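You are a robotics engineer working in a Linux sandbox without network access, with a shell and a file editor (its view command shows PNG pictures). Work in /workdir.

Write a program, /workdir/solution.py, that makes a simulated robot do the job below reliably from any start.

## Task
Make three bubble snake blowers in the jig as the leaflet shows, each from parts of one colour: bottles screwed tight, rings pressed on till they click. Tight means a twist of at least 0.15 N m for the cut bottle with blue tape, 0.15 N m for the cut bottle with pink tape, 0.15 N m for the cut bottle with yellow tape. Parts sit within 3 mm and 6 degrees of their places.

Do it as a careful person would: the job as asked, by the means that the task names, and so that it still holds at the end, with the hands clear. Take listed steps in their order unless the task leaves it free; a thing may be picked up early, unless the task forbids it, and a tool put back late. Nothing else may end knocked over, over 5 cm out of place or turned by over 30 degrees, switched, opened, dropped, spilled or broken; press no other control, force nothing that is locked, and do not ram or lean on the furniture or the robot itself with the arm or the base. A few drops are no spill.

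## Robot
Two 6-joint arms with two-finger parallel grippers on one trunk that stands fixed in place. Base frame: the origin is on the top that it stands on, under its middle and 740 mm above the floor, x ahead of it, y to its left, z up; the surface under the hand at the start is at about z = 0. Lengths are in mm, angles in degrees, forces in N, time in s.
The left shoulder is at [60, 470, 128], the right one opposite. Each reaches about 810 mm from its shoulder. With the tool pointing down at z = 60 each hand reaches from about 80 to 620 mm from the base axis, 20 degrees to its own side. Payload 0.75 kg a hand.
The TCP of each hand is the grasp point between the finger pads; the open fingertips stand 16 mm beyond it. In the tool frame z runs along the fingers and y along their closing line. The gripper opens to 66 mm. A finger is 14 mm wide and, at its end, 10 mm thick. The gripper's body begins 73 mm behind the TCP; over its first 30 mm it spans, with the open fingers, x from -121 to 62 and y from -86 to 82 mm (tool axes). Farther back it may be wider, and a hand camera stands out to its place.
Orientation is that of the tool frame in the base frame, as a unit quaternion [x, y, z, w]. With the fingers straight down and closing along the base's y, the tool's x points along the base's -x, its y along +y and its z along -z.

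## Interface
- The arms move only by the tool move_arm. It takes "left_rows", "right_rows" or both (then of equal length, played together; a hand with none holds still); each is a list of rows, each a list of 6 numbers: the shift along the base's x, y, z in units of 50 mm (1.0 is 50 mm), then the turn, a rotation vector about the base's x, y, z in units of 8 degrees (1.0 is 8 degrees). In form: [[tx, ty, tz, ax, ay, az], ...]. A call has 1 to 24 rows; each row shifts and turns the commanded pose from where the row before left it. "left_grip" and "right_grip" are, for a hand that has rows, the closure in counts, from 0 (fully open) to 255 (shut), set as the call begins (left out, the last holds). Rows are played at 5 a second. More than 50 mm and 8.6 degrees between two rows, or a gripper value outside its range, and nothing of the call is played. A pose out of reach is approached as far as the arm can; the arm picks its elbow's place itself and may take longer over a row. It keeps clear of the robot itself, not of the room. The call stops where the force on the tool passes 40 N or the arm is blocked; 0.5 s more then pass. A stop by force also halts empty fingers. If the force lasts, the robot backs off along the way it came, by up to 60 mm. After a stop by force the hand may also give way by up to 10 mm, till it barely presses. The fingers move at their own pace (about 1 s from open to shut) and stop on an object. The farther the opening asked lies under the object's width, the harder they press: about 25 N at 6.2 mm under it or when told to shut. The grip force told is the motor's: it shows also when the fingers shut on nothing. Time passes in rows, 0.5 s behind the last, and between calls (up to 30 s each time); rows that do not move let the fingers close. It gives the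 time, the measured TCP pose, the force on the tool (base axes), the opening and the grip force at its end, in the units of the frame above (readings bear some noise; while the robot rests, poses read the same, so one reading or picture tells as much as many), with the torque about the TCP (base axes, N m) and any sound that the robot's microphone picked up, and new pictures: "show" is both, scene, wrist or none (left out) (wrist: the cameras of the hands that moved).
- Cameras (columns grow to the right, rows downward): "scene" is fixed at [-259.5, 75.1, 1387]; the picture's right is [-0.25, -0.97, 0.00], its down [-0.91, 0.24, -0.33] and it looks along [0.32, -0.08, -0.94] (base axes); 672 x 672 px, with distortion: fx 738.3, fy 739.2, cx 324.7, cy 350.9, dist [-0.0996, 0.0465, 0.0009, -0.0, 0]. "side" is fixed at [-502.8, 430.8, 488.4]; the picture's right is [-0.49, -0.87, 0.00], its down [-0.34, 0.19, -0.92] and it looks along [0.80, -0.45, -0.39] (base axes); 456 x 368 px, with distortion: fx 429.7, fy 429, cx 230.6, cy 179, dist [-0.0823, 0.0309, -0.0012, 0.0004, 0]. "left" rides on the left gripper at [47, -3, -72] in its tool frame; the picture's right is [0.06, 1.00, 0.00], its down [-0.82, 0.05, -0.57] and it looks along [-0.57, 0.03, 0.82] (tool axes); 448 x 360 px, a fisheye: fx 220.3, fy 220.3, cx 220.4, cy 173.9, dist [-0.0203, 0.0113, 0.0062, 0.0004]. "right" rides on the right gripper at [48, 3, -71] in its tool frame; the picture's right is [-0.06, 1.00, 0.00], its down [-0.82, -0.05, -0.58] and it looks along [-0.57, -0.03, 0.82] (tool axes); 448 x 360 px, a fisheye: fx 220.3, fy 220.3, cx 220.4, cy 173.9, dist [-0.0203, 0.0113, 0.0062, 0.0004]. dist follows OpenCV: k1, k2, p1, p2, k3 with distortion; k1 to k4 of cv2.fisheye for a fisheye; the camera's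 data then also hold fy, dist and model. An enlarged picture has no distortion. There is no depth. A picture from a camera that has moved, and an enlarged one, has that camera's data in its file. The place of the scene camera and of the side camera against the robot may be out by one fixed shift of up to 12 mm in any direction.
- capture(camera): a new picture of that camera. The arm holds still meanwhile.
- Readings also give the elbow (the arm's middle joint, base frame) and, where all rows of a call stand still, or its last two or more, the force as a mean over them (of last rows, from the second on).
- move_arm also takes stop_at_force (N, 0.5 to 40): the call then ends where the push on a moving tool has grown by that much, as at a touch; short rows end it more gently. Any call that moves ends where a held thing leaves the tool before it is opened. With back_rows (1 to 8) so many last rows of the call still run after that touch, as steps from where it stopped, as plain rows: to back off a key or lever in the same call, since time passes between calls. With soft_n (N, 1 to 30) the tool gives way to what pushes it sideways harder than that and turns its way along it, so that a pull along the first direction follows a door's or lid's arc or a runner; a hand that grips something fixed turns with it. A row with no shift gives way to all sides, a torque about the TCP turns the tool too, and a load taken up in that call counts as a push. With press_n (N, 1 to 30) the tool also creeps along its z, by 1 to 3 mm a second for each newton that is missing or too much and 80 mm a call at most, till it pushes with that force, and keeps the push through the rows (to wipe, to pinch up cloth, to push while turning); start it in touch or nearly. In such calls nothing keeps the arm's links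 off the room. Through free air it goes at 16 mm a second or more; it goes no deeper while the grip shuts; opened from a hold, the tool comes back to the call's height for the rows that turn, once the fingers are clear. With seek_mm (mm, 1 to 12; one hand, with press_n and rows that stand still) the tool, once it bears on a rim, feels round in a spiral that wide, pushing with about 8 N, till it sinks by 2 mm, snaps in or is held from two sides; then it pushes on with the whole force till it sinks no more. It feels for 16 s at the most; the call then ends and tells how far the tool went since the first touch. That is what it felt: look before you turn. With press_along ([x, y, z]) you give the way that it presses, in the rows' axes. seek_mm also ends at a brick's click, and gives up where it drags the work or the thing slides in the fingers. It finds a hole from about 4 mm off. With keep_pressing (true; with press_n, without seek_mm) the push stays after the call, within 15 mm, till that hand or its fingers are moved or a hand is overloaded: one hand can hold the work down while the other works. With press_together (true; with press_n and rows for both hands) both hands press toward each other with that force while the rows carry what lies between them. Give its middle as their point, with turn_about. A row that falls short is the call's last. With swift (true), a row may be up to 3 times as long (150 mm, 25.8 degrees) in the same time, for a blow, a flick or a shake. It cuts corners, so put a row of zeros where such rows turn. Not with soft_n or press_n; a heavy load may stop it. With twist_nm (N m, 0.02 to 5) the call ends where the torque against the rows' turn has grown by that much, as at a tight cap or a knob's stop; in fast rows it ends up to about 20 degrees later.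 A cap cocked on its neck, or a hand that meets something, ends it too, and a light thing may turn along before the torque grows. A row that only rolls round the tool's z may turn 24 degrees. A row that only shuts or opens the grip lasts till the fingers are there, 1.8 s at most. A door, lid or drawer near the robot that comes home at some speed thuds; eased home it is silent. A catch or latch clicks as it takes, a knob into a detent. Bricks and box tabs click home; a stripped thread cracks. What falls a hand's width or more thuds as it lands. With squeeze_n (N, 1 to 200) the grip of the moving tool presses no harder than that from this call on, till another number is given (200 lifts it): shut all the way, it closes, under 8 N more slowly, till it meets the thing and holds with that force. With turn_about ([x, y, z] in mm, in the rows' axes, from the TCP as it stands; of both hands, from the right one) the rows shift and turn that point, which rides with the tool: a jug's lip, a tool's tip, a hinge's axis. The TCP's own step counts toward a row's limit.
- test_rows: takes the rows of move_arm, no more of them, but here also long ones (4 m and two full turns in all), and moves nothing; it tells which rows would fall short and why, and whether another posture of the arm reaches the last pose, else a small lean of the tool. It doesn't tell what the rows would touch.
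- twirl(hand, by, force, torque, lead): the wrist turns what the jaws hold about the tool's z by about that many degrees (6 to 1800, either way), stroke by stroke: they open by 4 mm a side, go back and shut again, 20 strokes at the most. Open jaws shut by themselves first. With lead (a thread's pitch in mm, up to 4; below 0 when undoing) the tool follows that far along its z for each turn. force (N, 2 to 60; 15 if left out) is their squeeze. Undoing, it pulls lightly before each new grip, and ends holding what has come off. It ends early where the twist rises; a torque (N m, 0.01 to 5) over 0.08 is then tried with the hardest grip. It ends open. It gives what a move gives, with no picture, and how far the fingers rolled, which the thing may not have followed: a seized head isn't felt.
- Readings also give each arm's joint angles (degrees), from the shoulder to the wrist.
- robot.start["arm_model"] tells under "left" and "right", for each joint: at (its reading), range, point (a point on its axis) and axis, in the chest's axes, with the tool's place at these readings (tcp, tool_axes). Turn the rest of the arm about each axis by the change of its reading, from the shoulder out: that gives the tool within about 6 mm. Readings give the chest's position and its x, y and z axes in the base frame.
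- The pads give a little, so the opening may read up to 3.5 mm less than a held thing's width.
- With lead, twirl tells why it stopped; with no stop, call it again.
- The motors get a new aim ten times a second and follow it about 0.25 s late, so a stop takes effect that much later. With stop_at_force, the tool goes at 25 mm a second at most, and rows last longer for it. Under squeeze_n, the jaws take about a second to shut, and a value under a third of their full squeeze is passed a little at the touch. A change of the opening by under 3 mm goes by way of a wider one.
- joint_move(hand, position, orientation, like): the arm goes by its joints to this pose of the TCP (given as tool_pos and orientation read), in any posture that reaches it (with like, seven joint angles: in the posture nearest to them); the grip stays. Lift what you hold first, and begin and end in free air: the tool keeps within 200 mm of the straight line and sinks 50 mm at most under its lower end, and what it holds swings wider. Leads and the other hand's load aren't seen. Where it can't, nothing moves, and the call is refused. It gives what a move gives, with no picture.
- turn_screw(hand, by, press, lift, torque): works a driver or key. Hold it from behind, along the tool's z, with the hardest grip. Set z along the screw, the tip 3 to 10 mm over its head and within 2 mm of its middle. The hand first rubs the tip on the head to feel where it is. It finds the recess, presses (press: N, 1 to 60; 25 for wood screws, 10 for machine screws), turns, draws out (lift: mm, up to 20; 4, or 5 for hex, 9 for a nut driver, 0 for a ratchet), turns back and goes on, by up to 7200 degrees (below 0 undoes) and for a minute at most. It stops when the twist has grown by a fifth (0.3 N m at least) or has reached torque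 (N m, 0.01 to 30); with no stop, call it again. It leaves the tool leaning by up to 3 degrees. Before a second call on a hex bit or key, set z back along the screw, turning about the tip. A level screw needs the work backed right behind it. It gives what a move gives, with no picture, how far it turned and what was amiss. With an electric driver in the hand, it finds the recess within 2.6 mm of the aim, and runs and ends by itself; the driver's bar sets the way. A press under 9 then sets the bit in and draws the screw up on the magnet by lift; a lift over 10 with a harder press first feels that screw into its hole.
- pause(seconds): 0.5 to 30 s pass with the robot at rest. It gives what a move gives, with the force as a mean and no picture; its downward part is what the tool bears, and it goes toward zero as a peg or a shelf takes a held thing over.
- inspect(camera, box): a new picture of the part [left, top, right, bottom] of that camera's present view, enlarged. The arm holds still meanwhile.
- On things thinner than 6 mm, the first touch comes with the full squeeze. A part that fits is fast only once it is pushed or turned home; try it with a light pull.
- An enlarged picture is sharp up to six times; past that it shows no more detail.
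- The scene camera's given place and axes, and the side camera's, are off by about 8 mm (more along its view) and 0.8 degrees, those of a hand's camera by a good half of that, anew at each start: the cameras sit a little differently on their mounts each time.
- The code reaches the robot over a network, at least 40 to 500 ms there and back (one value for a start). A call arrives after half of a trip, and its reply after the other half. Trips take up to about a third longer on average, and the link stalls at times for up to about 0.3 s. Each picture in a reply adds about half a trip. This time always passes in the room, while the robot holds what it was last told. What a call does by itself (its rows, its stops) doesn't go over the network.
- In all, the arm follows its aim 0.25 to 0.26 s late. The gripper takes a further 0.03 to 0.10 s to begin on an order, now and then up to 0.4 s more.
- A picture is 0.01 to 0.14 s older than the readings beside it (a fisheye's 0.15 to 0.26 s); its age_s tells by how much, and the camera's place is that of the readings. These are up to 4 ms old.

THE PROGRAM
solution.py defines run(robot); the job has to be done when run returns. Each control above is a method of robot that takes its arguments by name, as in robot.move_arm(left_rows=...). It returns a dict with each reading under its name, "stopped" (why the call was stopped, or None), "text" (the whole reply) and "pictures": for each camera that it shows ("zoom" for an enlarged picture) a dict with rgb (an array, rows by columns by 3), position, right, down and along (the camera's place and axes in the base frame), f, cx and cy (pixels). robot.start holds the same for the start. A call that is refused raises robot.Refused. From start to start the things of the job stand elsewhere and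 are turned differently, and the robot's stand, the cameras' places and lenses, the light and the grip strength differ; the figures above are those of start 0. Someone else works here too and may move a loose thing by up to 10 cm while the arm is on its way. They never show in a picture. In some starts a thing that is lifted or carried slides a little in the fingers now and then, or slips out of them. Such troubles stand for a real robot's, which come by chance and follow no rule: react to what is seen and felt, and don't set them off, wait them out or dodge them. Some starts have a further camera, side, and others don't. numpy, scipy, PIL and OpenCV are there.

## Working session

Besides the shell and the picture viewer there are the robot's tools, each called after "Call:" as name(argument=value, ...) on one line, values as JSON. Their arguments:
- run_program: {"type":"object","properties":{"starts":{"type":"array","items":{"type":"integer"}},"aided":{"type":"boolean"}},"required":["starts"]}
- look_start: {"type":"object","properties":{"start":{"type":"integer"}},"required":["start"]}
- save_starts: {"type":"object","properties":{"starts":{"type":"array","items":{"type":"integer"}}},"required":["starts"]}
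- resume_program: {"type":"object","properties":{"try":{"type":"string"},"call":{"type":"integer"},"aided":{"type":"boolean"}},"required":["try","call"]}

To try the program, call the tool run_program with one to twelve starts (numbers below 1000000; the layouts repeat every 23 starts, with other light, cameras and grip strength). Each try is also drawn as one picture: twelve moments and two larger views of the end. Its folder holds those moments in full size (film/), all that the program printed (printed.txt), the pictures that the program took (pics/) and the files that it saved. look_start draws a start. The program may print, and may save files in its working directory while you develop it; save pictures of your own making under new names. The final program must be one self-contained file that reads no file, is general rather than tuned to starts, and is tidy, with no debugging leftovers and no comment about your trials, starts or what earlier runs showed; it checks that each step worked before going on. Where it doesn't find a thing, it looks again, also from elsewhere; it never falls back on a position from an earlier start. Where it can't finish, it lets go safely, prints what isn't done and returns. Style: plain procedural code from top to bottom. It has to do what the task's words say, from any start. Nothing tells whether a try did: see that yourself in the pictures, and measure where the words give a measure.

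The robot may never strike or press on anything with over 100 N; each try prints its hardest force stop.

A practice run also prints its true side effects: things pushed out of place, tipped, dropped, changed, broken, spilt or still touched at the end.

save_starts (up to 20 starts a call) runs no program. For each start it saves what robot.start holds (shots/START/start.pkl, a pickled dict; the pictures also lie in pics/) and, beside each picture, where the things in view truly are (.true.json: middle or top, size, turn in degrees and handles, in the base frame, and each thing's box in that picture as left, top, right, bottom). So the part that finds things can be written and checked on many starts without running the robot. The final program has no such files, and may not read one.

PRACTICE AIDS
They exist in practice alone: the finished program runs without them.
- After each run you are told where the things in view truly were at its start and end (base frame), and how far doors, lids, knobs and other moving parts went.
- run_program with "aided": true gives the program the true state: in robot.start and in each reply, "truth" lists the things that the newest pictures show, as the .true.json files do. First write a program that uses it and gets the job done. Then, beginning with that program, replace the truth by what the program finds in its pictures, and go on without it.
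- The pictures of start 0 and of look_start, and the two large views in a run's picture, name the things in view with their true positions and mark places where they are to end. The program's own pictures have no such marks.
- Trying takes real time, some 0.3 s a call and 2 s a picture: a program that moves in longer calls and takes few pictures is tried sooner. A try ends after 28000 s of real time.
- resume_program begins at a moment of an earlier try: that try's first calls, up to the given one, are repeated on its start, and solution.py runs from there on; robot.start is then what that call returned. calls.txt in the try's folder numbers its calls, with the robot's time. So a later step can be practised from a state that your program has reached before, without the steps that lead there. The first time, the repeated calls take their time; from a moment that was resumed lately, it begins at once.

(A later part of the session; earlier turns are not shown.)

```bash
cd /workdir && cat src/i_skills.py src/j_job.py
```

```text
# ---------------------------------------------------------------- looking closely

def camera_of(arm):
    return forward(arm['hand'], arm['q']) @ arm['on_tool'] @ arm['mount']


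def outline_of(thing):
    """Solids that hold a whole thing."""
    return [tube(50, 116, 24, ''), tube(0, 50, 14, '', top=24)] if thing['part'][0] == 'bottle' else SHAPES[thing['part']]


def zoom(job, arm, point, radius):
    """The hand camera's enlarged view of what lies within radius of a point, once the arm has come to rest."""
    drive(job, {arm['hand']: []}, touching=True)
    lens = dict(arm['lens'], T=camera_of(arm))
    size = np.array(lens['blind'].shape[::-1])
    half = np.clip(radius * scale_at(lens, point), 35, size.min() / 2 - 1)
    centre = np.clip(project(lens, point), half, size - 1 - half)
    reply = job['robot'].inspect(camera=arm['hand'], box=[int(edge) for edge in np.r_[centre - half, centre + half]])
    view = hand_view(arm, arm['reply'], reply['pictures']['zoom'])
    arm['on_tool'] = view['on_tool']
    mask_fingers(arm, view)
    return view


def behind(shape, T):
    """A test for the points that a shape hides."""
    return lambda view, X: first_hit(shape, apply(inv(T), eye_of(view)), apply(inv(T), X), -.3)[0] < .99


def behind_bearer(kind, seat):
    """A test for the points of a part at its seat that its socket or its cup hides."""
    if kind not in ('mouthpiece', 'valve'):
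        return None
    return behind(SOCKET if kind == 'mouthpiece' else shape_of('mouthpiece', ''), seat @ shift(z=-SEATS[kind]))


def around(T, distance):
    """A pose and four more to either side of it."""
    return [T] + [shift(*point) @ T for point in circle(distance, 0, 4)]


def find_closely(job, arm, part, starts, spread, hidden=None):
    """The pose of a part that is near one of the start poses, or None if it is not there."""
    shape, ribbed = SHAPES[part], part[0] == 'bottle'
    middle, extent = (UP * 85, 30) if ribbed else middle_of(shape)
    view = zoom(job, arm, apply(starts[0], middle), 1.1 * extent + 11)
    if arm['held'] and arm['held']['part'] != part:
        mask_out(view, outline_of(arm['held']), arm['held']['T'], 3)
    best, merit = None, .34
    for start in starts:
        T, support = fit([view], shape + RIBS * ribbed, start, spread, 6, hidden)
        score = 2.5 * support if ribbed else (overlap(view, shape, T)[0] + support) / 2
        if score > merit:
            best, merit = T, score + .02
        if merit > .68:
            break
    return best


def measure_in_hand(job, arm, hidden=None):
    """Find how the held part lies in the fingers, between which it may have slid or swung; False if it isn't seen."""
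    drive(job, {arm['hand']: []}, touching=True)
    thing, tool = arm['held'], tool_of(arm)
    x, y, z = tool[:3, :3].T
    slides = [(0, 0, 0), (0, 8, 0), (0, -8, 0), (7, 0, 0), (-7, 0, 0), (0, 0, 10), (0, 0, -10)]
    starts = [nudge(thing['T'], np.r_[a * x + b * z, angle * y], apply(tool, PADS)) for a, b, angle in slides]
    axes = np.kron(np.eye(2), tool[:3, :3])

    def dented(_, X):
        return norm(X[:, None] - apply(tool, [[0, 24, 8], [0, -24, 8]]), axis=-1).min(1) < 24

    spread = axes @ np.diag(np.square([3, 2, 3, 1, 2.5, 3])) @ axes.T
    T = find_closely(job, arm, thing['part'], starts, spread, dented if thing['part'][0] == 'bottle' else hidden)
    if not holding(arm):
        raise RuntimeError('the %s has slipped out of the fingers' % name_of(thing))
    if T is not None:
        thing['T'], arm['grip'] = T, inv(tool_of(arm)) @ T
    return T is not None


# ---------------------------------------------------------------- picking up and putting down

SQUEEZES = {'mouthpiece': 20, 'valve': 12, 'bottle': 10, 'hood': 12, 'ring': 20}


def name_of(thing):
    return '%s %s' % thing['part'][::-1]


def holding(arm):
    return arm['held'] is not None and -7 < arm['width'] - arm['span'] < 2.5


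def lose(job, arm, thing):
    """Note that a thing's place is no longer known."""
    forget(job, thing)
    job['lost'] = arm, centre_of(thing)


def take_hold(job, arm, thing, span):
    arm.update(held=thing, span=span, grip=inv(tool_of(arm)) @ thing['T'])
    set_fingers(job, arm, 0, SQUEEZES[thing['part'][0]])
    if not holding(arm):
        raise RuntimeError('the fingers did not close on the %s' % name_of(thing))


def pick(job, move):
    """Look at a thing from just above and lift it; False if it has shifted so far that the move needs new thought."""
    arm, thing = move['arm'], move['thing']
    kind, planned = thing['part'][0], thing['T']
    send_home(job, other_arm(job, arm))
    set_fingers(job, arm, opening_for(move['width']))
    travel(job, arm, shift(z=RISES[kind]) @ planned @ move['grasp'])
    spread = [5, 5, 2, .3, .3, 5] if lean(planned) < 1e-3 else [5, 5, 2, 3, 3, 3]
    T = find_closely(job, arm, thing['part'], around(planned, 8), spread)
    if T is None:
        lose(job, arm, thing)
        raise RuntimeError('the %s is not where it was' % name_of(thing))
    tool = T @ move['grasp']
    if norm(tool[:3, 3] - (planned @ move['grasp'])[:3, 3]) > 9:
        thing['T'] = tidied(T)
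        return False
    thing['T'] = T
    settle(job, arm, shift(z=RISES[kind] - 12) @ tool, within=3)
    settle(job, arm, tool, within=1.3)
    if norm(tool_of(arm)[:3, 3] - tool[:3, 3]) > 5:
        lose(job, arm, thing)
        lift(job, arm, RISES[kind])
        raise RuntimeError('the fingers did not get down round the %s' % name_of(thing))
    take_hold(job, arm, thing, move['width'])
    lift(job, arm, RISES[kind])
    return True


def lift(job, arm, height):
    """Raise the hand straight up, by as much of the height as it reaches."""
    goals = [shift(z=share * height) @ tool_of(arm) for share in (1, .8, .6, .4)]
    glide(job, arm, next((goal for goal in goals if joints_for(arm, goal) is not None), goals[-1]), 8)


def let_go(job, arm):
    """Ease off, open the fingers and lift the hand."""
    kind = arm['held']['part'][0]
    drive(job, {arm['hand']: [arm['q']]}, touching=True)
    arm['held'] = None
    set_fingers(job, arm, min(66, max(arm['span'], arm['width']) + 12))
    lift(job, arm, RISES[kind])


def bring_over(job, arm, seat, height):
    """Measure the held part over its seat, and hold it at a height above it; False if it isn't seen."""
    travel(job, arm, shift(z=RISES[arm['held']['part'][0]] - 2) @ seat @ inv(arm['grip']))
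    seen = measure_in_hand(job, arm)
    settle(job, arm, shift(z=height) @ seat @ inv(arm['grip']), arm['grip'][:3, 3])
    return seen


def height_over(arm, seat):
    return arm['held']['T'][2, 3] - seat[2, 3]


def lower(job, arm, seat, height):
    """Aim the held part at a height over its seat; gives the height it has got to."""
    glide(job, arm, shift(z=height) @ seat @ inv(arm['grip']), 3, touching=True)
    return height_over(arm, seat)


def set_down(job, arm, place):
    """Put the held part on the table, and look where it has come to rest."""
    thing = arm['held']
    bring_over(job, arm, place, 10)
    for height in (3, -3):
        lower(job, arm, place, height)
    place = shift(*(thing['T'] - place)[:2, 3]) @ place
    let_go(job, arm)
    T = find_closely(job, arm, thing['part'], around(place, 8), [5, 5, 2, 1, 1, 4])
    if T is None:
        lose(job, arm, thing)
    else:
        thing['T'] = tidied(T)


# ---------------------------------------------------------------- screwing a bottle in

ROLL = 140  # how far the wrist rolls to either side
PRESS = dict(press_n=4, press_along=[0, 0, -1])  # keeps the mouthpiece down in its socket


def roll_left(hand, q):
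    """How far the wrist can still roll clockwise."""
    return ROLL + SIDE[hand] * q[5]


def twist_of(arm):
    """The torque against a clockwise turn of the hand."""
    return -read_pose(arm['reply'], arm['hand'])[:3, 2] @ arm['reply'][arm['hand'] + '_ft_torque']


def upright_at(arm, point, angle=0.):
    """The pose of the upright hand with its pads at a point, turned clockwise by an angle."""
    return pointing(point, bearing(-tool_of(arm)[:3, 0]) - angle) @ shift(*-PADS)


def turn(job, arm, seat, angle, step, **options):
    """Turn the hand clockwise about the axis of a seat, at its present height."""
    point = np.r_[seat[:2, 3], apply(tool_of(arm), PADS)[2]]
    angles = np.linspace(0, angle, int(np.ceil(abs(angle) / step)) + 1)[1:]
    return drive(job, {arm['hand']: [reaching(arm, upright_at(arm, point, a)) for a in angles]}, **options)


def open_wide(job, arm):
    """Opening ends the push of a pressing hand, and with it the aim's lead."""
    arm['held'] = None
    set_fingers(job, arm, 62)
    arm['lead'] = np.zeros(6)


def wind_back(job, arm, bottle, seat):
    """Take a new grip on the bottle with the wrist at the start of its roll."""
    point = apply(seat, UP * (GRIP_HEIGHTS['bottle'] + 2))
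    open_wide(job, arm)
    glide(job, arm, upright_at(arm, point + 12 * UP))
    turn(job, arm, seat, roll_left(arm['hand'], arm['q']) - 2 * ROLL, 8)
    settle(job, arm, upright_at(arm, point), within=1.5)
    bottle['T'] = seat
    take_hold(job, arm, bottle, arm['span'])


def tighten(job, arm, seat):
    """Turn on in small steps; True once the twist has twice been well over what is asked.

    The light squeeze lets the fingers slip before the thread would strip."""
    twists = [0.]
    while len(twists) < 9 and roll_left(arm['hand'], arm['q']) > -14:
        turn(job, arm, seat, 2, 1, **PRESS)
        twists.append(twist_of(arm))
        if min(twists[-2:]) > .2:
            return True
    return False


def screw(job, arm, seat):
    """Turn the held bottle down its thread, stroke by stroke, till it is tight."""
    bottle, turned = arm['held'], 0.
    for _ in range(30):
        if roll_left(arm['hand'], arm['q']) < 12:
            wind_back(job, arm, bottle, seat)
        before = roll_left(arm['hand'], arm['q'])
        reply = turn(job, arm, seat, min(before, 100), 5, twist_nm=.2, **PRESS)
        tight = (reply['stopped'] or twist_of(arm) > .15) and tighten(job, arm, seat)
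        turned += before - roll_left(arm['hand'], arm['q'])
        if tight or turned > 1400:
            break
    print('%s: turned by %.0f degrees, to a twist of %.2f N m' % (name_of(bottle), turned, twist_of(arm)))
    return bool(tight)


# ---------------------------------------------------------------- fitting a part

# heights over the seat: where a part is still free, what the hand then aims at in turn, and where the part is home
ENTRIES = {'mouthpiece': 25, 'valve': 19, 'bottle': 29, 'hood': 25, 'ring': 16}
AIMS = {'mouthpiece': (11, 1, -3, -7), 'valve': (8, 1, -3), 'bottle': (12, 3, -2), 'hood': (12, 0, -5), 'ring': (6, 0, -4, -9, -16)}
HOME = {'mouthpiece': 4, 'valve': 7, 'bottle': 9, 'hood': 5}


def sighting_places(job, arm, goal):
    """Joint angles from which the hand camera sees past the held part to its goal, the best first."""
    held, room = arm['held'], room_gauge(job, arm)
    lens = dict(arm['lens'], T=camera_of(arm), on_tool=arm['on_tool'], width=arm['width'], blind=0 * arm['lens']['blind'])
    mask_fingers(arm, lens)
    mask_out(lens, outline_of(held), held['T'], 3)
    rim, camera, options = apply(goal, circle(28, 15, 20)), inv(held['T']) @ lens['T'], []
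    for distance, rise in itertools.product((20, 35, 50), (15, 30, 55)):
        for offset in circle(distance, ENTRIES[held['part'][0]] + rise, 12):
            T = shift(*offset) @ goal
            share = shown(lens, project(dict(lens, T=T @ camera), rim)).mean()
            options.append(((distance + rise) / 400 - share, joints_for(arm, T @ inv(arm['grip']))))
    return (q for _, q in sorted(options, key=lambda option: option[0]) if q is not None and room(q) > 8)


def sight_seat(job, arm, colour, goal):
    """Look past the held part at what it goes onto; gives its seat as this hand finds it."""
    kind = arm['held']['part'][0]
    bearer, base = placed(job, BEARERS.get(kind), colour), goal @ shift(z=-SEATS[kind])
    for q in itertools.islice(sighting_places(job, arm, goal), 0, 12, 4):
        travel(job, arm, q)
        if bearer:
            T = find_closely(job, arm, bearer['part'], around(bearer['T'], 5), [4, 4, 2, .3, .3, 3],
                             behind_bearer(bearer['part'][0], bearer['T']))
        else:
            view = zoom(job, arm, goal[:3, 3] + UP * 20, 44)
            mask_out(view, outline_of(arm['held']), arm['held']['T'], 3)
            fits = [fit([view], SOCKET, start, [4, 4, 2, .2, .2, .4], 4) for start in around(base, 5)]
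            T = max(((T, support) for T, support in fits if support > .15), key=lambda f: f[1], default=[None])[0]
        if T is not None:
            return shift(*(T - base)[:3, 3]) @ goal
    raise RuntimeError('the place for the %s is not to be seen' % name_of(arm['held']))


def push_home(job, arm, seat):
    """Lower the held part onto its seat, without leaning on it where it catches; gives whether it went home."""
    kind, job['heard'] = arm['held']['part'][0], ''
    for aim in AIMS[kind]:
        height = lower(job, arm, seat, aim)
        if kind == 'ring':
            if 'snap' in job['heard'] or 'click' in job['heard']:
                return True
        elif aim < 4 and height < HOME[kind]:
            seen = measure_in_hand(job, arm, behind_bearer(kind, seat))
            return seen and height_over(arm, seat) < HOME[kind] + 1.5 and lean(arm['held']['T']) < 7
        elif height > aim + 8:
            break
    return False


def install(job, move):
    """Fit the held part to its blower, and check it."""
    arm, thing, colour, goal = move['arm'], move['thing'], move['socket'], move['goal']
    kind = thing['part'][0]
    if kind == 'bottle':
        goal = goal @ spin(2 * ROLL - roll_left(arm['hand'], reaching(arm, goal @ move['grasp'])))
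    for _ in range(3):
        seat = sight_seat(job, arm, colour, goal)
        if not bring_over(job, arm, seat, ENTRIES[kind]):
            raise RuntimeError('the %s has shifted in the fingers' % name_of(thing))
        if push_home(job, arm, seat) and (kind != 'bottle' or screw(job, arm, seat)):
            break
        lift(job, arm, RISES[kind] - height_over(arm, seat))
    else:
        raise RuntimeError('the %s does not go home' % name_of(thing))
    if kind == 'bottle':
        open_wide(job, arm)
        lift(job, arm, 55)
    else:
        let_go(job, arm)
    thing['T'] = goal
    if not stays_at(job, arm, thing, seat) and kind not in ('bottle', 'ring'):
        raise RuntimeError('the %s does not sit right' % name_of(thing))
    thing['socket'] = colour


def stays_at(job, arm, thing, seat):
    """Look whether a thing that was let go of is at its seat."""
    T = find_closely(job, arm, thing['part'], around(seat, 4), [3, 3, 1.5, 1, 1, 4], behind_bearer(thing['part'][0], seat))
    middle = centre_of(dict(thing, T=seat))
    sight = unit(middle - camera_of(arm)[:3, 3])
    return T is not None and norm(np.cross(centre_of(dict(thing, T=T)) - middle, sight)) < 4.5


# ---------------------------------------------------------------- the job

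def put_away(job, arm):
    """Put the held part down at the free place that suits its grip best."""
    thing, options = arm['held'], []
    kind = thing['part'][0]
    if room_gauge(job, arm)(arm['q']) < 5:
        lift(job, arm, RISES[kind])
    for place in itertools.chain(*resting_places(job, thing)):
        for T in (place['T'] @ spin(heading) for heading in HEADINGS):
            options.append((strain(arm, kind, arm['span'], T @ inv(arm['grip']), place['points']) + lean(T) / 9, T))
    cost, T = min(options, key=lambda option: option[0])
    if np.isinf(cost):
        raise RuntimeError('no place to put the %s down' % name_of(thing))
    set_down(job, arm, T)


def free_hands(job):
    for arm in job['arms'].values():
        if holding(arm):
            put_away(job, arm)
        elif arm['held']:
            lose(job, arm, arm['held'])
            let_go(job, arm)


def open_steps(job):
    """What is not yet done of the leaflet's earliest unfinished step."""
    steps = ([(kind, colour) for colour in SOCKETS if not placed(job, kind, colour)] for kind in PROFILES)
    return next(filter(None, steps), [])


def advance(job):
    """Put right what a mishap has left, then move one part."""
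    free_hands(job)
    if missing(job) or job['upset']:
        search(job)
    move = plan(job, open_steps(job))
    if np.isinf(move['cost']):
        job['upset'] = True
        raise RuntimeError('no way to fit a %s' % open_steps(job)[0][0])
    if not pick(job, move):
        return
    if move['socket']:
        install(job, move)
    else:
        set_down(job, move['arm'], move['goal'])


def assemble(job):
    """Work through the leaflet till all is done, or the same trouble keeps coming back."""
    troubles = []
    for _ in range(70):
        try:
            advance(job)
        except (RuntimeError, job['robot'].Refused) as trouble:
            print(trouble)
            troubles.append(str(trouble))
        if not open_steps(job) or troubles and troubles.count(troubles[-1]) > 3:
            return


def clear_hands(job):
    for step in (free_hands, free_hands, go_home):
        try:
            step(job)
        except (RuntimeError, job['robot'].Refused) as trouble:
            print(trouble)


def run(robot):
    job = new_job(robot)
    survey(job)
    assemble(job)
    clear_hands(job)
    undone = ['%s %s' % (colour, kind) for kind in PROFILES for colour in SOCKETS if not placed(job, kind, colour)]
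    print('Not done: ' + ', '.join(undone) if undone else 'All three blowers are assembled.')
```

```bash
cd /workdir && cat src/c_vision.py src/d_map.py
```

```text
# ---------------------------------------------------------------- seeing

# hue, its tolerance and the least strength of a patch of that colour
COLOURS = {'blue': (200, 14, .25), 'pink': (-29, 24, .2), 'yellow': (49, 11, .22),
           'orange': (16, 9, .35), 'wood': (33, 11, .15)}


def blurred(view, sigma):
    if sigma not in view['cache']:
        view['cache'][sigma] = cv2.GaussianBlur(view['rgb'].astype(np.float32), (0, 0), sigma)
    return view['cache'][sigma]


def standing_out(image, size):
    """How much brighter each pixel is than its surroundings, for features under size pixels wide."""
    return cv2.morphologyEx(image, cv2.MORPH_TOPHAT, np.ones((int(size) | 1,) * 2))


def likeness(view, colour):
    """How strongly each pixel has the colour; for a glossy colour, glare counts too."""
    if colour not in view['cache']:
        h, s, v = cv2.split(cv2.cvtColor(blurred(view, .6) / 255, cv2.COLOR_RGB2HSV))
        if colour == 'black':
            like = 2 * np.clip(.45 - v, 0, 1)
        elif colour == 'collar':
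            like = 1.5 * standing_out(v * (1 - s), view['f'] / 25) / (v * (1 - s) + .2)
        elif colour.startswith('glossy'):
            glare = np.clip((v - .72) / .15, 0, 1) * np.clip(standing_out(v, view['f'] / 10) / .15, 0, 1)
            hue = COLOURS[colour.split()[1]][0]
            tinted = np.exp(-(np.minimum(np.abs((h - hue + 180) % 360 - 180), 1500 * s) / 35) ** 4)
            like = np.maximum(likeness(view, colour.split()[1]), .45 * glare * tinted)
        else:
            hue, tolerance, _ = COLOURS[colour]
            like = s * v / (v + .06) * np.exp(-(((h - hue + 180) % 360 - 180) / tolerance) ** 4 / 2)
        view['cache'][colour] = like.astype(np.float32)
    return view['cache'][colour]


def silhouette(view, shape, T, corner, size, step=1):
    """A shape drawn into a window of the view; what shows through a clear wall counts half."""
    def filled(points):
        pixels = np.clip((project(view, apply(T, points)) - corner) / step, -3000, 3000)
        polygon = cv2.convexHull(np.round(pixels * 16).astype(np.int32))
        return cv2.fillConvexPoly(np.zeros(size[::-1], np.uint8), polygon, 1, shift=4)

    height = (eye_of(view) - T[:3, 3]) @ T[:3, 2]
    image = np.zeros(size[::-1], np.float32)
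    for solid in shape:
        body = filled(np.vstack([solid['low'], solid['high']])).astype(np.float32)
        if 'hole' in solid and not solid['z'][0] < height < solid['z'][1]:
            ends = filled(solid['hole']['low']), filled(solid['hole']['high'])
            body *= 1 - ends[0] * ends[1]
            if solid.get('clear'):
                body *= 1 - .5 * ends[int(height > solid['z'][0])]
        image = np.maximum(image, body)
    return image


def mask_out(view, shape, T, margin=2):
    """Mark the pixels that a shape covers as blind."""
    height, width = view['blind'].shape
    eye = apply(inv(T), eye_of(view))
    D = rays(view, mesh(np.arange(1, width + 2, 3), np.arange(1, height + 2, 3))) @ T[:3, :3]
    hit = np.isfinite(first_hit(shape, eye, eye + 100 * D.reshape(-1, 3), margin / 2)[0])
    mask = cv2.resize(hit.reshape(D.shape[:2]).astype(np.float32), None, fx=3, fy=3)
    view['blind'] = np.maximum(view['blind'], mask[:height, :width])


def overlap(view, shape, T, slide=0):
    """How well a shape's colour fills its silhouette, from 0 to 1, at the best of the picture shifts
    up to slide pixels. Also gives that shift and the share of the silhouette that is in sight."""
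    colour = shape[0]['colour']
    shape = [solid for solid in shape if solid['colour'] == colour]
    middle, extent = middle_of(shape)
    middle = apply(T, middle)
    centre = np.round(project(view, middle))
    radius = np.abs(project(view, middle + 1.4 * extent * np.vstack([np.eye(3), -np.eye(3)])) - centre).max() + 4
    if radius > 600 or (middle - eye_of(view)) @ view['T'][:3, 2] < 20:
        return 0., np.zeros(2), 0.
    step = 1 + int(radius) // 40
    half, slide = int(radius / step), int(slide / step)
    drawn = silhouette(view, shape, T, centre - half * step, (2 * half + 1, 2 * half + 1), step)
    near = cv2.dilate(np.ceil(drawn), np.ones((7, 7)))
    offsets = np.arange(-half - slide, half + slide + 1) * step
    pixels = centre + mesh(offsets, offsets)
    least = COLOURS[colour.split()[-1]][2]
    seen = shown(view, pixels).astype(np.float32)
    found = np.clip(sample(likeness(view, colour), pixels) / least * .6 - .3, 0, 1).astype(np.float32) * seen
    both, around, sight = (cv2.matchTemplate(a, b, cv2.TM_CCORR)
                           for a, b in ((found, drawn), (found ** 2, near), (seen, drawn ** 2)))
    total = (drawn ** 2).sum() + 1e-6
    match = both ** 2 / (np.maximum(sight, .6 * total) * (around + .01 * total))
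    row, column = np.unravel_index(match.argmax(), match.shape)
    return float(match[row, column]), np.array([column - slide, row - slide]) * step, sight[row, column] / total


def edge_peaks(view, pixels, normals, offsets, colours, top):
    """Strength and place of the picture's edges along each normal, favouring the expected colours."""
    step = offsets[1] - offsets[0]
    line = pixels[:, None] + normals[:, None] * offsets[:, None]
    image = blurred(view, round(float(np.clip(.6 * step, .6, 2)), 1))
    a, b = (sample(image, line + k * normals[:, None] * max(.7, .7 * step)) for k in (1, -1))
    light = (a - b).mean(-1)
    strength = np.sqrt((light ** 2 + 2 * ((a - b - light[..., None]) ** 2).sum(-1)) / ((a + b).mean(-1) / 2 + 20))
    rib = colours[:, 0] == 'rib'
    if rib.any():
        image = blurred(view, round(float(np.clip(.6 * step, 1.4, 2)), 1))
        a, middle, b = (sample(image, line[rib] + k * normals[rib, None] * max(4, 1.2 * step)).min(-1) for k in (1, 0, -1))
        strength[rib] = np.maximum(middle - (a + b) / 2 - .3 * np.abs(a - b), 0) / np.sqrt(middle + 20)
    before, after = np.roll(strength, 1, 1), np.roll(strength, -1, 1)
    peak = (strength >= before) & (strength > after)
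    peak[:, [0, -1]] = False
    places = offsets + step * np.clip((before - after) / (2 * (before + after - 2 * strength) - 1e-9), -.5, .5)
    border = (colours[:, 0] != colours[:, 1]) & ~np.isin(colours, ['', 'white', 'paper']).all(1)
    top = top[:, None]
    gate = np.where(border[:, None], 0, np.where(rib[:, None] | (top * light > 0), 1, np.where(top == 0, .3, .12)))
    for colour in set(colours.ravel()) - {'', 'white', 'paper', 'rib'}:
        a, b = (sample(likeness(view, colour), line + k * normals[:, None] * max(1.8, 1.3 * step)) for k in (1, -1))
        A, B = (colours == colour).T[:, :, None]
        contrast = np.clip((2 * A - 1) * (a - b) / (np.maximum(a, b) + .12) * 1.7, .02, 1)
        gate = np.where(A & B, gate * .6 * np.clip(np.minimum(a, b) / .15, 0, 1), np.maximum(gate, (A ^ B) * contrast))
    return strength ** 2 / (strength ** 2 + 1) * peak * gate, places, border | rib


def edge_terms(view, edges, T, pivot, sigma, hidden):
    """For the edge points in sight: how a step of the pose moves them, and the edges found near them."""
    X = apply(T, edges[0])
    pixels = project(view, X)
    ok = shown(view, pixels) & ((X - eye_of(view)) @ view['T'][:3, 2] > 10)
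    if hidden:
        ok &= ~hidden(view, X)
    if ok.sum() < 12:
        return None
    X, pixels, N = X[ok], pixels[ok], edges[1][ok] @ T[:3, :3].T
    G = np.stack([project(view, X + .05 * axis) - pixels for axis in np.eye(3)], -1) / .05
    tangents = unit(np.einsum('nij,nj->ni', G, np.cross(N, unit(X - eye_of(view)))))
    normals = tangents[:, ::-1] * [1, -1]
    normals *= np.sign(np.einsum('ni,nij,nj->n', normals, G, N))[:, None]
    gradient = np.einsum('ni,nij->nj', normals, G)
    offsets = np.arange(-12, 13) * max(.5, sigma / 4)
    strength, places, border = edge_peaks(view, pixels, normals, offsets, edges[2][ok], edges[3][ok])
    return np.c_[gradient, np.radians(np.cross(X - pivot, gradient))] / sigma, strength, places / sigma, border


def fit(views, shape, prior, spread, reach, hidden=None):
    """Fit a shape's edges to the views, looking up to reach mm away from the prior pose.

    spread: how far the prior may be off (three shifts, three turns), or its covariance.
    Gives the pose and how much of its outline was found, from 0 to 1."""
    middle, extent = middle_of(shape)
    stiffness = inv(spread if np.ndim(spread) == 2 else np.diag(np.square(spread)))
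    scales = [scale_at(view, apply(prior, middle)) for view in views]
    rounds = 2 + max(0, int(np.ceil(np.log(reach * max(scales) / 1.3) / np.log(1.6))))
    T, known, support = prior, {}, 0.
    for level in range(rounds):
        pivot, terms = apply(T, middle), []
        for i, (view, scale) in enumerate(zip(views, scales)):
            eye = apply(inv(T), eye_of(view))
            if i not in known or norm(eye - known[i][0]) > .03 * norm(eye):
                known[i] = eye, visible_edges(shape, eye, np.clip(2.5 / scale, extent / 50, extent / 8))
            terms.append(edge_terms(view, known[i][1], T, pivot, max(.5, reach * scale / 2 / 1.6 ** level), hidden))
        if not any(terms):
            return T, 0.
        J, strength, places, border = map(np.concatenate, zip(*filter(None, terms)))
        off = np.r_[pivot - apply(prior, middle), rotvec(T[:3, :3] @ prior[:3, :3].T)]
        step = np.zeros(6)
        for _ in range(6):
            weights = strength * np.exp(-(places - (J @ step)[:, None]) ** 2 / 4.5)
            total = weights.sum(1)
            A = J.T * total / (total + .25) / 6
            step = np.linalg.solve(A @ J + stiffness, A @ ((weights * places).sum(1) / (total + 1e-9)) - stiffness @ off)
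        found = np.minimum(total, 1)[border if border.any() else slice(None)]
        T, support = nudge(T, step, pivot), float(found.sum() / max(len(found), 40))
    return T, support


# ---------------------------------------------------------------- finding parts and calibrating

# outlines as (z, radius)
PROFILES = {'mouthpiece': [(0, 11.2), (6, 8.6), (19, 8.6), (20, 21), (29.7, 21), (30, 17.7), (43.8, 17.7)],
            'valve': [(0, 13), (1.5, 13), (2, 7.5), (25, 7.5)],
            'bottle': [(0, 13), (16, 14.5), (24, 14.5), (36, 20.5), (50, 24), (116, 24)],
            'hood': [(0, 27.5), (22, 26.2)],
            'ring': [(0, 29.5), (13.8, 29.5)]}
PARTS = [(kind, 'orange' if kind == 'valve' else colour) for kind in PROFILES for colour in SOCKETS]
SHAPES = {part: shape_of(*part) for part in PARTS}
LYING = {'mouthpiece': 95, 'valve': 103, 'bottle': 90}  # how far a part leans when it lies on the table
UPRIGHT = {kind: [np.eye(3)] for kind in PROFILES}
TIPPED = {kind: [rot([0, 0, yaw]) @ rot([0, tilt, 0]) for tilt in tilts for yaw in range(0, 360, step)]
          for kind, tilts, step in (('mouthpiece', [95], 30), ('valve', [103], 30), ('bottle', [48, 70, 90], 20),
                                    ('hood', [20], 60), ('ring', [20], 60))}


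def height_of(kind):
    return PROFILES[kind][-1][0]


def radius_of(kind):
    return max(radius for _, radius in PROFILES[kind])


def centre_of(thing):
    """The middle of a thing's coloured portion."""
    coloured = [solid for solid in SHAPES[thing['part']] if solid['colour'] != 'collar']
    return apply(thing['T'], middle_of(coloured)[0])


def lowest(kind, T):
    z, radius = np.array(PROFILES[kind]).T
    return (T[2, 3] + z * T[2, 2] - radius * norm(T[:2, 2])).min()


def on_table(kind, R, spot=(0, 0)):
    """The pose of a part that rests on the table in the attitude R, with its middle over a spot."""
    T = pose(R, -R[:, 2] * height_of(kind) / 2)
    return shift(*spot, -lowest(kind, T)) @ T


def patches(view, colour):
    """Middle pixel and size of each patch of a colour that may be a part on the table."""
    mask = ((likeness(view, colour) > COLOURS[colour][2]) & (view['blind'] < .3)).astype(np.uint8)
    _, _, stats, middles = cv2.connectedComponentsWithStats(cv2.morphologyEx(mask, cv2.MORPH_CLOSE, np.ones((3, 3))))
    for stat, pixel in zip(stats[1:], middles[1:]):
        p = at_height(view, pixel, 20)
        scale = scale_at(view, p)
        if -120 < p[0] < 720 and abs(p[1]) < 760 and scale > .38 and stat[4] > max(16, 80 * scale ** 2):
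            yield pixel, stat[2:4].max()


def guesses(view, pixel, size, parts, attitudes):
    """The few parts and poses on the table whose silhouettes suit a patch best."""
    found = []
    for part, R in ((part, R) for part in parts for R in attitudes[part[0]]):
        resting = on_table(part[0], R)
        middle = centre_of(dict(part=part, T=resting))
        T = shift(*at_height(view, pixel, middle[2]) - middle) @ resting
        match, offset, _ = overlap(view, SHAPES[part], T, max(size / 2, 26 * scale_at(view, T[:3, 3])))
        found.append(dict(part=part, T=shift(*at_height(view, pixel + offset, middle[2]) - middle) @ resting, match=match))
    found.sort(key=lambda guess: -guess['match'])
    return [guess for guess in found[:4] if guess['match'] > max(.4, found[0]['match'] - .15)]


def collar_seen(views, T):
    """How plainly the views show a bottle's white collar where the pose T puts it."""
    band = np.array([circle(14.5, z, 24) for z in np.arange(12.5, 21, 2)])
    X, outward, scores = apply(T, band), band * [1, 1, 0] @ T[:3, :3].T, []
    for view in views:
        pixels = project(view, X)
        facing = shown(view, pixels) & ((outward * unit(eye_of(view) - X)).sum(-1) > 3)
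        scores.append(((sample(likeness(view, 'collar'), pixels) * facing).sum(1) / np.maximum(facing.sum(1), 5)).max())
    return np.mean(scores)


def fit_part(views, guess, spread, reach):
    """A guess fitted to the views, along with the poses that it is easily mistaken for."""
    kind, starts = guess['part'][0], [guess['T']]
    reversible = kind == 'bottle' and lean(guess['T']) > 60
    if kind == 'mouthpiece':
        starts.append(guess['T'] @ spin(30))
    if reversible:
        starts.append(guess['T'] @ pose(rot([0, 180, 0]), 2 * apply(inv(guess['T']), centre_of(guess))))
    fits = [fit(views, SHAPES[guess['part']], T, spread, reach) for T in starts]
    T, support = max(fits, key=lambda f: f[1] + (collar_seen(views, f[0]) if reversible else 0))
    return dict(part=guess['part'], T=T, support=support, socket=None)


def sightings(view):
    """The upright parts that one view shows beyond doubt, with their middles in the camera's frame."""
    seen = []
    for colour in {colour for _, colour in PARTS}:
        parts = sorted({part for part in PARTS if part[1] == colour})
        for pixel, size in patches(view, colour):
            best = guesses(view, pixel, size, parts, UPRIGHT)[:1]
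            if best and best[0]['match'] > .6 and best[0]['part'][0] != 'bottle':
                thing = fit_part([view], best[0], [25, 25, 12, 3, 3, 20], 5)
                match, _, sight = overlap(view, SHAPES[thing['part']], thing['T'])
                if match > .75 and sight > .9:
                    seen.append(dict(thing, view=view, local=apply(inv(view['T']), centre_of(thing))))
    return seen


def true_camera(arm, view):
    return forward(arm['hand'], view['joints'] + arm['offsets']) @ view['on_tool'] @ arm['mount']


def calibrate(arms, views):
    """Find each arm's joint offsets and camera mount from parts that were seen more than once."""
    seen = [sighting for view in views for sighting in sightings(view)]
    local = np.array([sighting['local'] for sighting in seen]).reshape(-1, 3)
    distance = norm(local, axis=1, keepdims=True)
    which = np.array([[view is sighting['view'] for view in views].index(True) for sighting in seen], int)
    heights = np.array([height_of(sighting['part'][0]) / 2 for sighting in seen])
    spread = np.r_[np.tile([1.5, 1.5, 1.5, 3, 3, 4, 6, 6, 6, .6, .6, .6], 2), .02]

    def cameras(x):
        for arm, values in zip(arms.values(), x[:-1].reshape(2, 12)):
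            arm.update(offsets=values[:6], mount=pose(rot(values[9:]), values[6:9]))
        return np.array([true_camera(arms[view['hand']], view) for view in views])[which]

    def places(x):
        C = cameras(x)
        directions = np.einsum('nij,nj->ni', C[:, :3, :3], unit(local))
        return C[:, :3, 3] + directions * distance * (1 + x[-1]), directions

    def residuals(x, together):
        points, directions = places(x)
        flat = points + directions * ((heights - points[:, 2]) / directions[:, 2])[:, None]
        weights = together * (directions[:, 2] / distance[:, 0]) ** 2
        miss = points - weights @ flat / weights.sum(1, keepdims=True)
        deep = (miss * directions).sum(1, keepdims=True)
        tips = [apply(arm['on_tool'] @ arm['mount'], arm['tcp']) / 1.5 for arm in arms.values()]
        return np.r_[(deep / (.02 * distance)).ravel(), ((miss - deep * directions) / (.004 * distance)).ravel(),
                     x / spread, np.ravel(tips)]

    x = np.zeros(len(spread))
    same = np.array([[a['part'] == b['part'] for a in seen] for b in seen]).reshape(len(seen), len(seen))
    for gate in (45, 20, 8):
        points = places(x)[0][:, :2]
        together = same & (norm(points[:, None] - points, axis=-1) < gate)
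        x = least_squares(residuals, x, args=(together,), loss='cauchy', f_scale=gate / 5, x_scale=spread).x
    cameras(x)
    for view in views:
        view['T'] = true_camera(arms[view['hand']], view)
    return [int((together.sum(1) > 1)[[s['view']['hand'] == hand for s in seen]].sum()) for hand in arms]


def find_fingers(arm, views):
    """Find the TCP in the hand camera's frame from the fingers' outlines."""
    arm['on_tool'] = views[0]['on_tool']
    fixed = [dict(view, T=arm['on_tool']) for view in views]
    T, _ = fit(fixed, finger_shape(views[0]['width']), np.eye(4), [5, 5, 5, .3, .3, .3], 10, lambda _, X: X[:, 2] < -17)
    arm['tcp'] = apply(inv(arm['on_tool']), T[:3, 3])


def mask_fingers(arm, view):
    R = (view['on_tool'] @ arm['mount'])[:3, :3].T
    mask_out(view, finger_shape(view['width'], True), view['T'] @ pose(R, arm['tcp']))
    if view.get('model') == 'fisheye':
        height, width = view['blind'].shape
        view['blind'][norm(mesh(np.arange(width), np.arange(height)) - [view['cx'], view['cy']], axis=-1) > 1.02 * view['f']] = 1


def hand_view(arm, reply, picture):
    """A hand camera's picture, placed where the camera truly is."""
    view = view_of(picture)
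    q = read_joints(reply, arm['hand'])
    view.update(hand=arm['hand'], joints=q, on_tool=inv(forward(arm['hand'], q)) @ view['T'],
                width=reply[arm['hand'] + '_gripper_width'])
    view['T'] = true_camera(arm, view)
    return view
```

```bash
cd /workdir && cat src/e_find.py src/e_furniture.py src/h_survey.py dev/harness.py build.py dev/ed.py
```

```text
def in_sight(views, thing, count=5):
    """The views that show a thing best."""
    middle = centre_of(thing)
    near = [view for view in views if scale_at(view, middle) > .35 and shown(view, project(view, [middle]))[0]]
    return sorted(near, key=lambda view: -scale_at(view, middle))[:count]


def judge(views, guess):
    """A guess fitted to all views that show it, and its merit: how well they bear it out."""
    slack = 3 if lean(guess['T']) < 10 else 12
    near = in_sight(views, guess)
    if not near:
        return dict(guess, merit=0.)
    thing = fit_part(near, guess, [15, 15, 2 * slack, slack, slack, 20], 7)
    results = [overlap(view, SHAPES[thing['part']], thing['T'], 2) for view in in_sight(views, thing, 8)]
    matches = sorted((match for match, _, sight in results if sight > .7), reverse=True)
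    best = matches[:max(2, len(matches) - 2)]
    sunk = max(0, abs(lowest(thing['part'][0], thing['T']) - 6) - 12)
    thing['merit'] = sum(best) / (len(best) + .25) + thing['support'] - sunk / 40 - .1 * (lean(thing['T']) > 10)
    return thing


def tidied(T):
    """A pose, levelled where it is nearly upright."""
    return levelled(T) if lean(T) < 6 else T


def covers(thing, view, pixel):
    """Whether a pixel lies on a thing's coloured portion."""
    return norm(np.cross(centre_of(thing) - eye_of(view), rays(view, pixel))) < radius_of(thing['part'][0]) + 3


def find_parts(views, wanted, known):
    """Look for the wanted parts in the views, among the patches that the known things don't explain."""
    found, options, wanted = [], [], list(wanted)
    for attitudes, enough in ((UPRIGHT, 1.2), (TIPPED, .8)):
        spots = [(view, colour, *patch) for view in views for colour in {colour for _, colour in wanted}
                 for patch in patches(view, colour)]
        for view, colour, pixel, size in sorted(spots, key=lambda spot: -spot[3]):
            sure = known + found + [option for option in options if option['merit'] > 1.2]
            if not any(thing['part'][1] == colour and covers(thing, view, pixel) for thing in sure):
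                parts = sorted({part for part in wanted if part[1] == colour})
                options += [judge(views, guess) for guess in guesses(view, pixel, size, parts, attitudes)]
        for option in sorted(options, key=lambda option: -option['merit']):
            apart = all(norm(centre_of(option) - centre_of(thing)) > 22 for thing in known + found)
            if option['merit'] > enough and option['part'] in wanted and apart:
                wanted.remove(option['part'])
                found.append(dict(option, T=tidied(option['T'])))
    return found


def averaged(views, feature, points):
    """The mean of a picture feature at points in space, over the views that show them."""
    total, count = 0., 1e-3
    for view in views:
        pixels = project(view, points)
        weight = shown(view, pixels) * np.clip(650 - norm(points - eye_of(view), axis=-1), 0, 200) / 200
        total, count = total + weight * sample(feature(view), pixels), count + weight
    return total / np.maximum(count, .5)


def find_boards(views):
    """The jig and the peg board, each as pose and support, from a top view of the wood on the table."""
    ground = mesh(np.arange(-150, 850, 4), np.arange(-850, 850, 4))
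    window = mesh(np.arange(-180, 181, 4), np.arange(-180, 181, 4))
    wood = averaged(views, lambda view: np.clip(likeness(view, 'wood') / .1 - .7, 0, 1),
                    np.concatenate([ground, np.full_like(ground[..., :1], 13)], -1)).astype(np.float32) - .3

    def outside(shape, T, points):
        return (np.abs((points - T[:2, 3]) @ T[:2, :2]) - shape[0]['high'][2, :2]).max(-1)

    def best_place(shape, wood):
        best = (-np.inf,)
        for yaw in range(0, 180, 3):
            out = outside(shape, spin(yaw), window)
            score = cv2.matchTemplate(wood, np.where(out < 0, 1, -1 * (out < 12)).astype(np.float32), cv2.TM_CCORR)
            row, column = np.unravel_index(score.argmax(), score.shape)
            best = max(best, (score[row, column], yaw, *ground[row + 45, column + 45]))
        guess = shift(*best[2:]) @ spin(best[1])
        near = [view for view in views if scale_at(view, guess[:3, 3]) > .5] or views
        T, support = fit(near, shape, guess, [8, 8, .3, .1, .1, 3], 8)
        return (T, support), np.where(outside(shape, T, ground) < 8, np.float32(0), wood)

    first, rest = best_place(JIG, wood)
    second, other_rest = best_place(JIG, rest)
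    if second[1] > first[1]:
        first, rest = second, np.where(other_rest == rest, wood, np.float32(0))
    return first, best_place(PEG_BOARD, rest)[0]


def find_leaflet(views):
    """The pose of the leaflet's stand: its sheet is printed on, and lighter than what surrounds it."""
    foot, top = LEAFLET[0]['low'][0] * [1, 0, 1], LEAFLET[0]['high'][0] * [1, 0, 1]

    def on_sheet(across, up):
        points = mesh(across, up).reshape(-1, 2)
        return foot + points[:, 1:] * unit(top - foot) + points[:, :1] * [0, 1, 0]

    def border(out):
        return np.vstack([on_sheet([-210 - out, 210 + out], np.linspace(20, 277, 8)),
                          on_sheet(np.linspace(-190, 190, 8), [-out, 297 + out])])

    def grey(view):
        return np.log(blurred(view, .6).mean(-1) + 20)

    def busy(view):
        return cv2.blur(np.clip(standing_out(-grey(view), 7) * 6 - .3, 0, 1), (9, 9))

    def placed(points, places):
        return np.array([apply(shift(x, y) @ spin(yaw), points) for x, y, yaw in places])

    places = mesh(np.arange(440, 620, 20), np.arange(-460, 460, 15), [-12, 0, 12]).reshape(-1, 3)
    score = averaged(views, busy, placed(on_sheet(np.linspace(-190, 190, 9), np.linspace(30, 270, 5)), places)).mean(1)
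    best = places[score.argmax()] * [1, 1, 0]
    for step, counts in ((10, (7, 14, 4)), (4, (4, 4, 4))):
        places = best + mesh(*(np.arange(-n, n + 1) for n in counts)).reshape(-1, 3) * step * [1, 1, .35]
        inside, outside = placed(border(-.8 * step), places), placed(border(.8 * step), places)
        score = 0.
        for view in views:
            a, b = project(view, inside), project(view, outside)
            score += (np.clip(sample(grey(view), a) - sample(grey(view), b), -.1, .25) * (shown(view, a) & shown(view, b))).sum(1)
        best = places[score.argmax()]
    return fit(views, LEAFLET, shift(*best[:2]) @ spin(best[2]), [4, 4, .3, .1, .1, 1.5], 5)[0]

# ---------------------------------------------------------------- surveying the table

# x, y and heading of the left hand's views; the right hand's mirror them
STATIONS = [(330, 540, 80), (420, 380, -5), (400, 170, -30), (170, 170, 0), (280, 90, -90), (330, 330, -90), (260, 400, -160)]
OTHER_STATIONS = [(400, 480, 30), (380, 260, 50), (330, 130, 10), (200, 130, -45), (380, 150, -135), (240, 270, -60), (300, 520, 140)]


def new_job(robot):
    arms = {hand: dict(hand=hand, offsets=np.zeros(6), mount=np.eye(4), lead=np.zeros(6), held=None, span=0.) for hand in SIDE}
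    job = dict(robot=robot, arms=arms, things=[], heard='', upset=False, lost=None)
    take_reading(job, robot.start)
    return job


def tour(job, stations, height):
    """Both hands' views from high over the table. The hands take turns in the middle."""
    views = []
    for pair in list(zip(stations, stations[2:] + stations[:2])) + [None]:
        paths = {}
        for i, (hand, arm) in enumerate(job['arms'].items()):
            goal = home_of(hand)
            if pair:
                x, y, heading = pair[i]
                goal = inverse(hand, pointing([x, y * SIDE[hand], height], heading * SIDE[hand]))
            paths[hand] = list(between(arm['q'], goal, 45))
        reply = drive(job, paths, show=bool(pair))
        if pair:
            views += [look(job, arm, reply) for arm in job['arms'].values()]
    return views


def survey(job):
    """Calibrate the arms and find the jig, the peg board, the leaflet and the parts."""
    arms = job['arms']
    views = tour(job, STATIONS, 235)
    for hand, arm in arms.items():
        own = [view for view in views if view['hand'] == hand]
        arm['lens'] = dict(own[0], cache={})
        find_fingers(arm, own)
        for view in own:
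            mask_fingers(arm, view)
    calibrate(arms, views)
    take_reading(job, arms['left']['reply'])
    (job['jig'], _), (job['peg board'], _) = find_boards(views)
    job['leaflet'] = find_leaflet(views)
    job['furniture'] = furniture_skin(job)
    job['things'] = find_parts(views, PARTS, [])
    if missing(job):
        job['things'] = find_parts(views + tour(job, OTHER_STATIONS, 235), PARTS, [])


def look_round(job, arm, point):
    """One hand's views of the surroundings of a point, from up to three sides."""
    views, ahead = [], bearing(point - SHOULDER * [1, SIDE[arm['hand']], 1])
    for heading in ahead + np.array([-70, 0, 70]):
        tool = shift(*point[:2]) @ spin(heading) @ pointing([-90, 0, 195])
        try:
            views.append(look(job, arm, travel(job, arm, vantage(job, arm, tool, tool[:3, 3]), show=True)))
        except RuntimeError:
            continue
    return views


def go_home(job):
    for arm in sorted(job['arms'].values(), key=lambda arm: norm((arm['q'] - home_of(arm['hand'])) * LEVERS), reverse=True):
        send_home(job, arm)


def send_home(job, arm):
    if norm((arm['q'] - home_of(arm['hand'])) * LEVERS) > 60:
        travel(job, arm, home_of(arm['hand']))


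def forget(job, thing):
    job['things'] = [other for other in job['things'] if other is not thing]


def missing(job):
    parts = list(PARTS)
    for thing in job['things']:
        parts.remove(thing['part'])
    return parts


def search(job):
    """Look for the parts whose places aren't known: near where one was lost, then all over the table.

    After a fall or a bump, all loose parts are looked for anew."""
    if job['lost'] and not job['upset']:
        job['things'] += find_parts(look_round(job, *job['lost']), missing(job), job['things'])
    views = []
    for stations in (STATIONS, OTHER_STATIONS):
        if missing(job) or job['upset']:
            go_home(job)
            views += tour(job, stations, 235)
            fitted = [thing for thing in job['things'] if thing['socket']]
            job.update(things=fitted, upset=False)
            job['things'] = fitted + find_parts(views, missing(job), fitted)
    job['lost'] = None


import pickle, time, sys, os, traceback
np.set_printoptions(precision=1, suppress=True, linewidth=220)
LOG = None; SPY = None
def log(*a):
    global LOG
    LOG = LOG or open('log.txt', 'w')
    _print(*a, file=LOG, flush=True)
_print = print
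def print(*a):
    log('PRINT', *a)
    if not str(a[0]).endswith('N m'): _print('%.0fs' % SPY.t, *a)
def show_T(T): return '%s lean %s yaw %.1f' % (T[:3, 3], np.degrees(T[:2, 2]), bearing(T[:2, 0]))
class Spy:
    def __init__(s, robot, n=0):
        global SPY
        s.r, s.n, s.start, s.Refused, s.truth, s.pics, s.t = robot, n, robot.start, robot.Refused, [], 0, 0; SPY = s
    def __getattr__(s, name):
        f = getattr(s.r, name)
        def call(**kw):
            r = f(**kw); s.n += 1
            who = sys._getframe(1); chain = []
            while who and len(chain) < 4 and who.f_code.co_name != 'run':
                if who.f_code.co_name not in ('drive', 'wrapped', 'glide'): chain.append(who.f_code.co_name)
                who = who.f_back
            hands = [h for h in SIDE if h + '_rows' in kw or kw.get('hand') == h]
            args = {k: (len(v) if k.endswith('_rows') and isinstance(v, list) else v) for k, v in kw.items() if v != 'none' and k not in ('hand', 'press_along', 'box')}
            out = ''.join(' | %s F%s Tq%s w%.1f g%.0f' % (np.array(r[h + '_tool_pos']), np.array(r[h + '_contact_force']).round().astype(int), r[h + '_ft_torque'], r[h + '_gripper_width'], r[h + '_grip_force']) for h in hands)
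            more = {k: v for k, v in r.items() if not k.startswith(('left', 'right', 'chest', 'stopped')) and k not in ('t', 'pictures', 'truth', 'text', 'taken') and 'times; it' not in k}
            s.t = r.get('t', s.t); s.pics += len(r.get('pictures') or ())
            log('#%d %.0fs' % (s.n, s.t), '<'.join(chain[:2]), name if name != 'move_arm' else '', ' '.join('%s=%s' % x for x in args.items()), out, 'STOP ' + r['stopped'][:110] if r.get('stopped') else '', more or '')
            if r.get('pictures'): s.truth = r.get('truth') or []
            return r
        return call
def checkpoint(job):
    robot = job['robot']; job['robot'] = None
    for arm in job['arms'].values(): arm['reply'] = {k: v for k, v in arm['reply'].items() if k != 'pictures'}; arm['lens'] = dict(arm['lens'], rgb=None, cache={}, blind=arm['lens']['blind'].astype(np.uint8))
    pickle.dump((job, robot.n), open('ck_%d.pkl' % robot.n, 'wb')); job['robot'] = robot
    log('CHECKPOINT call', robot.n)
def restore(robot, path):
    job, n = pickle.load(open(path, 'rb')); job['robot'] = Spy(robot, n)
    return job
def watch(name, describe, before=None):
    f = globals()[name]
    def wrapped(*a, **k):
        if before: before(*a, **k)
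        r = f(*a, **k); text = describe(r, *a, **k)
        if text: log('   ', text)
        return r
    globals()[name] = wrapped
def pack(view): return dict(view, cache={}, rgb=cv2.imencode('.png', view['rgb'])[1], blind=cv2.imencode('.png', (view['blind'] * 255).astype(np.uint8))[1])
def versus(part, T):
    mid = apply(T, [0, 0, height_of(part[0]) / 2])
    c = [t for t in SPY.truth if part[0] in t['name'] and (part[1] == 'orange' or part[1] in t['name'])]
    if not c: return ''
    t = min(c, key=lambda t: norm(mid - t['centre']))
    return 'TRUE %s tilt %d err %s' % (np.array(t['centre']).astype(int), t['tilt'], mid - t['centre'])
def overlay(view, shape, T, hidden, name):
    im = view['rgb'][..., ::-1].copy()
    P = apply(T, visible_edges(shape, apply(inv(T), eye_of(view)), 1.2)[0])
    if hidden: P = P[~hidden(view, P)]
    px = project(view, P)
    for p, ok in zip(px, shown(view, px)):
        if np.abs(p).max() < 2000: cv2.circle(im, (int(p[0] * 16), int(p[1] * 16)), 10, (0, 255, 0) if ok else (0, 0, 255), -1, cv2.LINE_AA, 4)
    cv2.imwrite(name + '.jpg', im, [cv2.IMWRITE_JPEG_QUALITY, 80])
FITS = []
def d_fit(r, views, shape, prior, spread, reach, hidden=None):
    if len(views) == 1 and views[0].get('model') != 'fisheye':
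        if FITS and FITS[0]['n'] != SPY.n: FITS.clear()
        FITS.append(dict(n=SPY.n, view=views[0], shape=shape, prior=prior, spread=spread, reach=reach, hidden=hidden, T=r[0], sup=r[1]))
        if shape is SOCKET and len(FITS) == 5: return report(max(FITS, key=lambda f: f['sup']), None, 'sight_seat', True)
def report(f, part, who, ok):
    name, T, prior = 'fit%04d' % SPY.n, f['T'], FITS[0]['prior']
    overlay(f['view'], f['shape'], T, f['hidden'], name)
    pickle.dump(dict(view=pack(f['view']), part=part, shape=None if part else f['shape'], prior=prior, starts=[g['prior'] for g in FITS], spread=f['spread'], reach=f['reach'], T=T, truth=SPY.truth, who=who, ok=ok), open(name + '.pkl', 'wb'))
    return '%s %s %s %s n%d sup %.2f match %.2f moved %s %s -> %s %s' % (name, who, '-'.join(part or ['socket']), 'ok' if ok else 'NONE', len(FITS), f['sup'], overlap(f['view'], SHAPES[part], T)[0] if part else 0, T[:3, 3] - prior[:3, 3], rotvec(T[:3, :3] @ prior[:3, :3].T), show_T(T), versus(part, T) if part else '')
def d_close(r, job, arm, part, *a):
    return report(next((f for f in FITS if f['T'] is r), FITS[0]), part, sys._getframe(2).f_code.co_name, r is not None)
watch('fit', d_fit)
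watch('find_closely', d_close)
watch('settle', lambda r, job, arm, goal, point=(0, 0, 0), within=0: 'settle %s miss %s %s' % (r, apply(tool_of(arm), point) - apply(goal, point), rotvec(tool_of(arm)[:3, :3] @ goal[:3, :3].T)))
watch('plan', lambda r, job, steps: 'PLAN none' if np.isinf(r['cost']) else 'PLAN %s at %s cost %.1f %s tilt %.0f socket %s -> %s cpu %.0f' % (r['thing']['part'], show_T(r['thing']['T']), r['cost'], r['arm']['hand'], 180 - lean(r['thing']['T'] @ r['grasp']), r['socket'], show_T(r['goal']), time.process_time()), lambda job, steps: checkpoint(job))
watch('lower', lambda r, job, arm, seat, h: 'lower to %.1f got %.1f off %s' % (h, r, arm['held']['T'][:2, 3] - seat[:2, 3]))
watch('turn', lambda r, job, arm, seat, *a, **k: 'turn left %.0f twist %.2f off %s' % (roll_left(arm['hand'], arm['q']), twist_of(arm), apply(tool_of(arm), PADS) - seat[:3, 3]))
watch('stays_at', lambda r, job, arm, thing, seat: 'STAYS %s %s' % (r, name_of(thing)))
def d_find(r, views, wanted, known):
    pickle.dump(([pack(v) for v in views], list(wanted), known, r), open('find%04d.pkl' % SPY.n, 'wb'))
    return 'FOUND of %d: ' % len(wanted) + '; '.join('%s %s l%.0f m%.2f' % (name_of(t), centre_of(t).round(), lean(t['T']), t['merit']) for t in r)
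watch('find_parts', d_find)
watch('calibrate', lambda r, arms, views: 'calibrated %s %s' % (r, [a['offsets'] for a in arms.values()]))
_run = run
def run(robot):
    try:
        if os.path.exists('/workdir/RESUME'):
            job = restore(robot, open('/workdir/RESUME').read().strip()); assemble(job); clear_hands(job)
        else: _run(Spy(robot))
    except BaseException:
        log('CRASH', traceback.format_exc()); raise
import glob,sys
def source(): return ''.join(open(f).read() for f in sorted(glob.glob('/workdir/src/*.py')))
if __name__=='__main__':
    s=source().rstrip()+'\n'
    open('/workdir/dev/sol.py','w').write(s)
    if len(sys.argv)>1: open('/workdir/solution.py','w').write(s+''.join('\n\n'+open(f).read() for f in sys.argv[1:] if f!='final'))
def sub(p,old,new,n=1):
    p='/workdir/'+p; s=open(p).read(); assert s.count(old)==n,(p,old,s.count(old)); open(p,'w').write(s.replace(old,new))
def between(p,a,b,new):
    p='/workdir/'+p; s=open(p).read(); i=s.index(a); j=s.index(b,i) if b else len(s); open(p,'w').write(s[:i]+new+s[j:])
```

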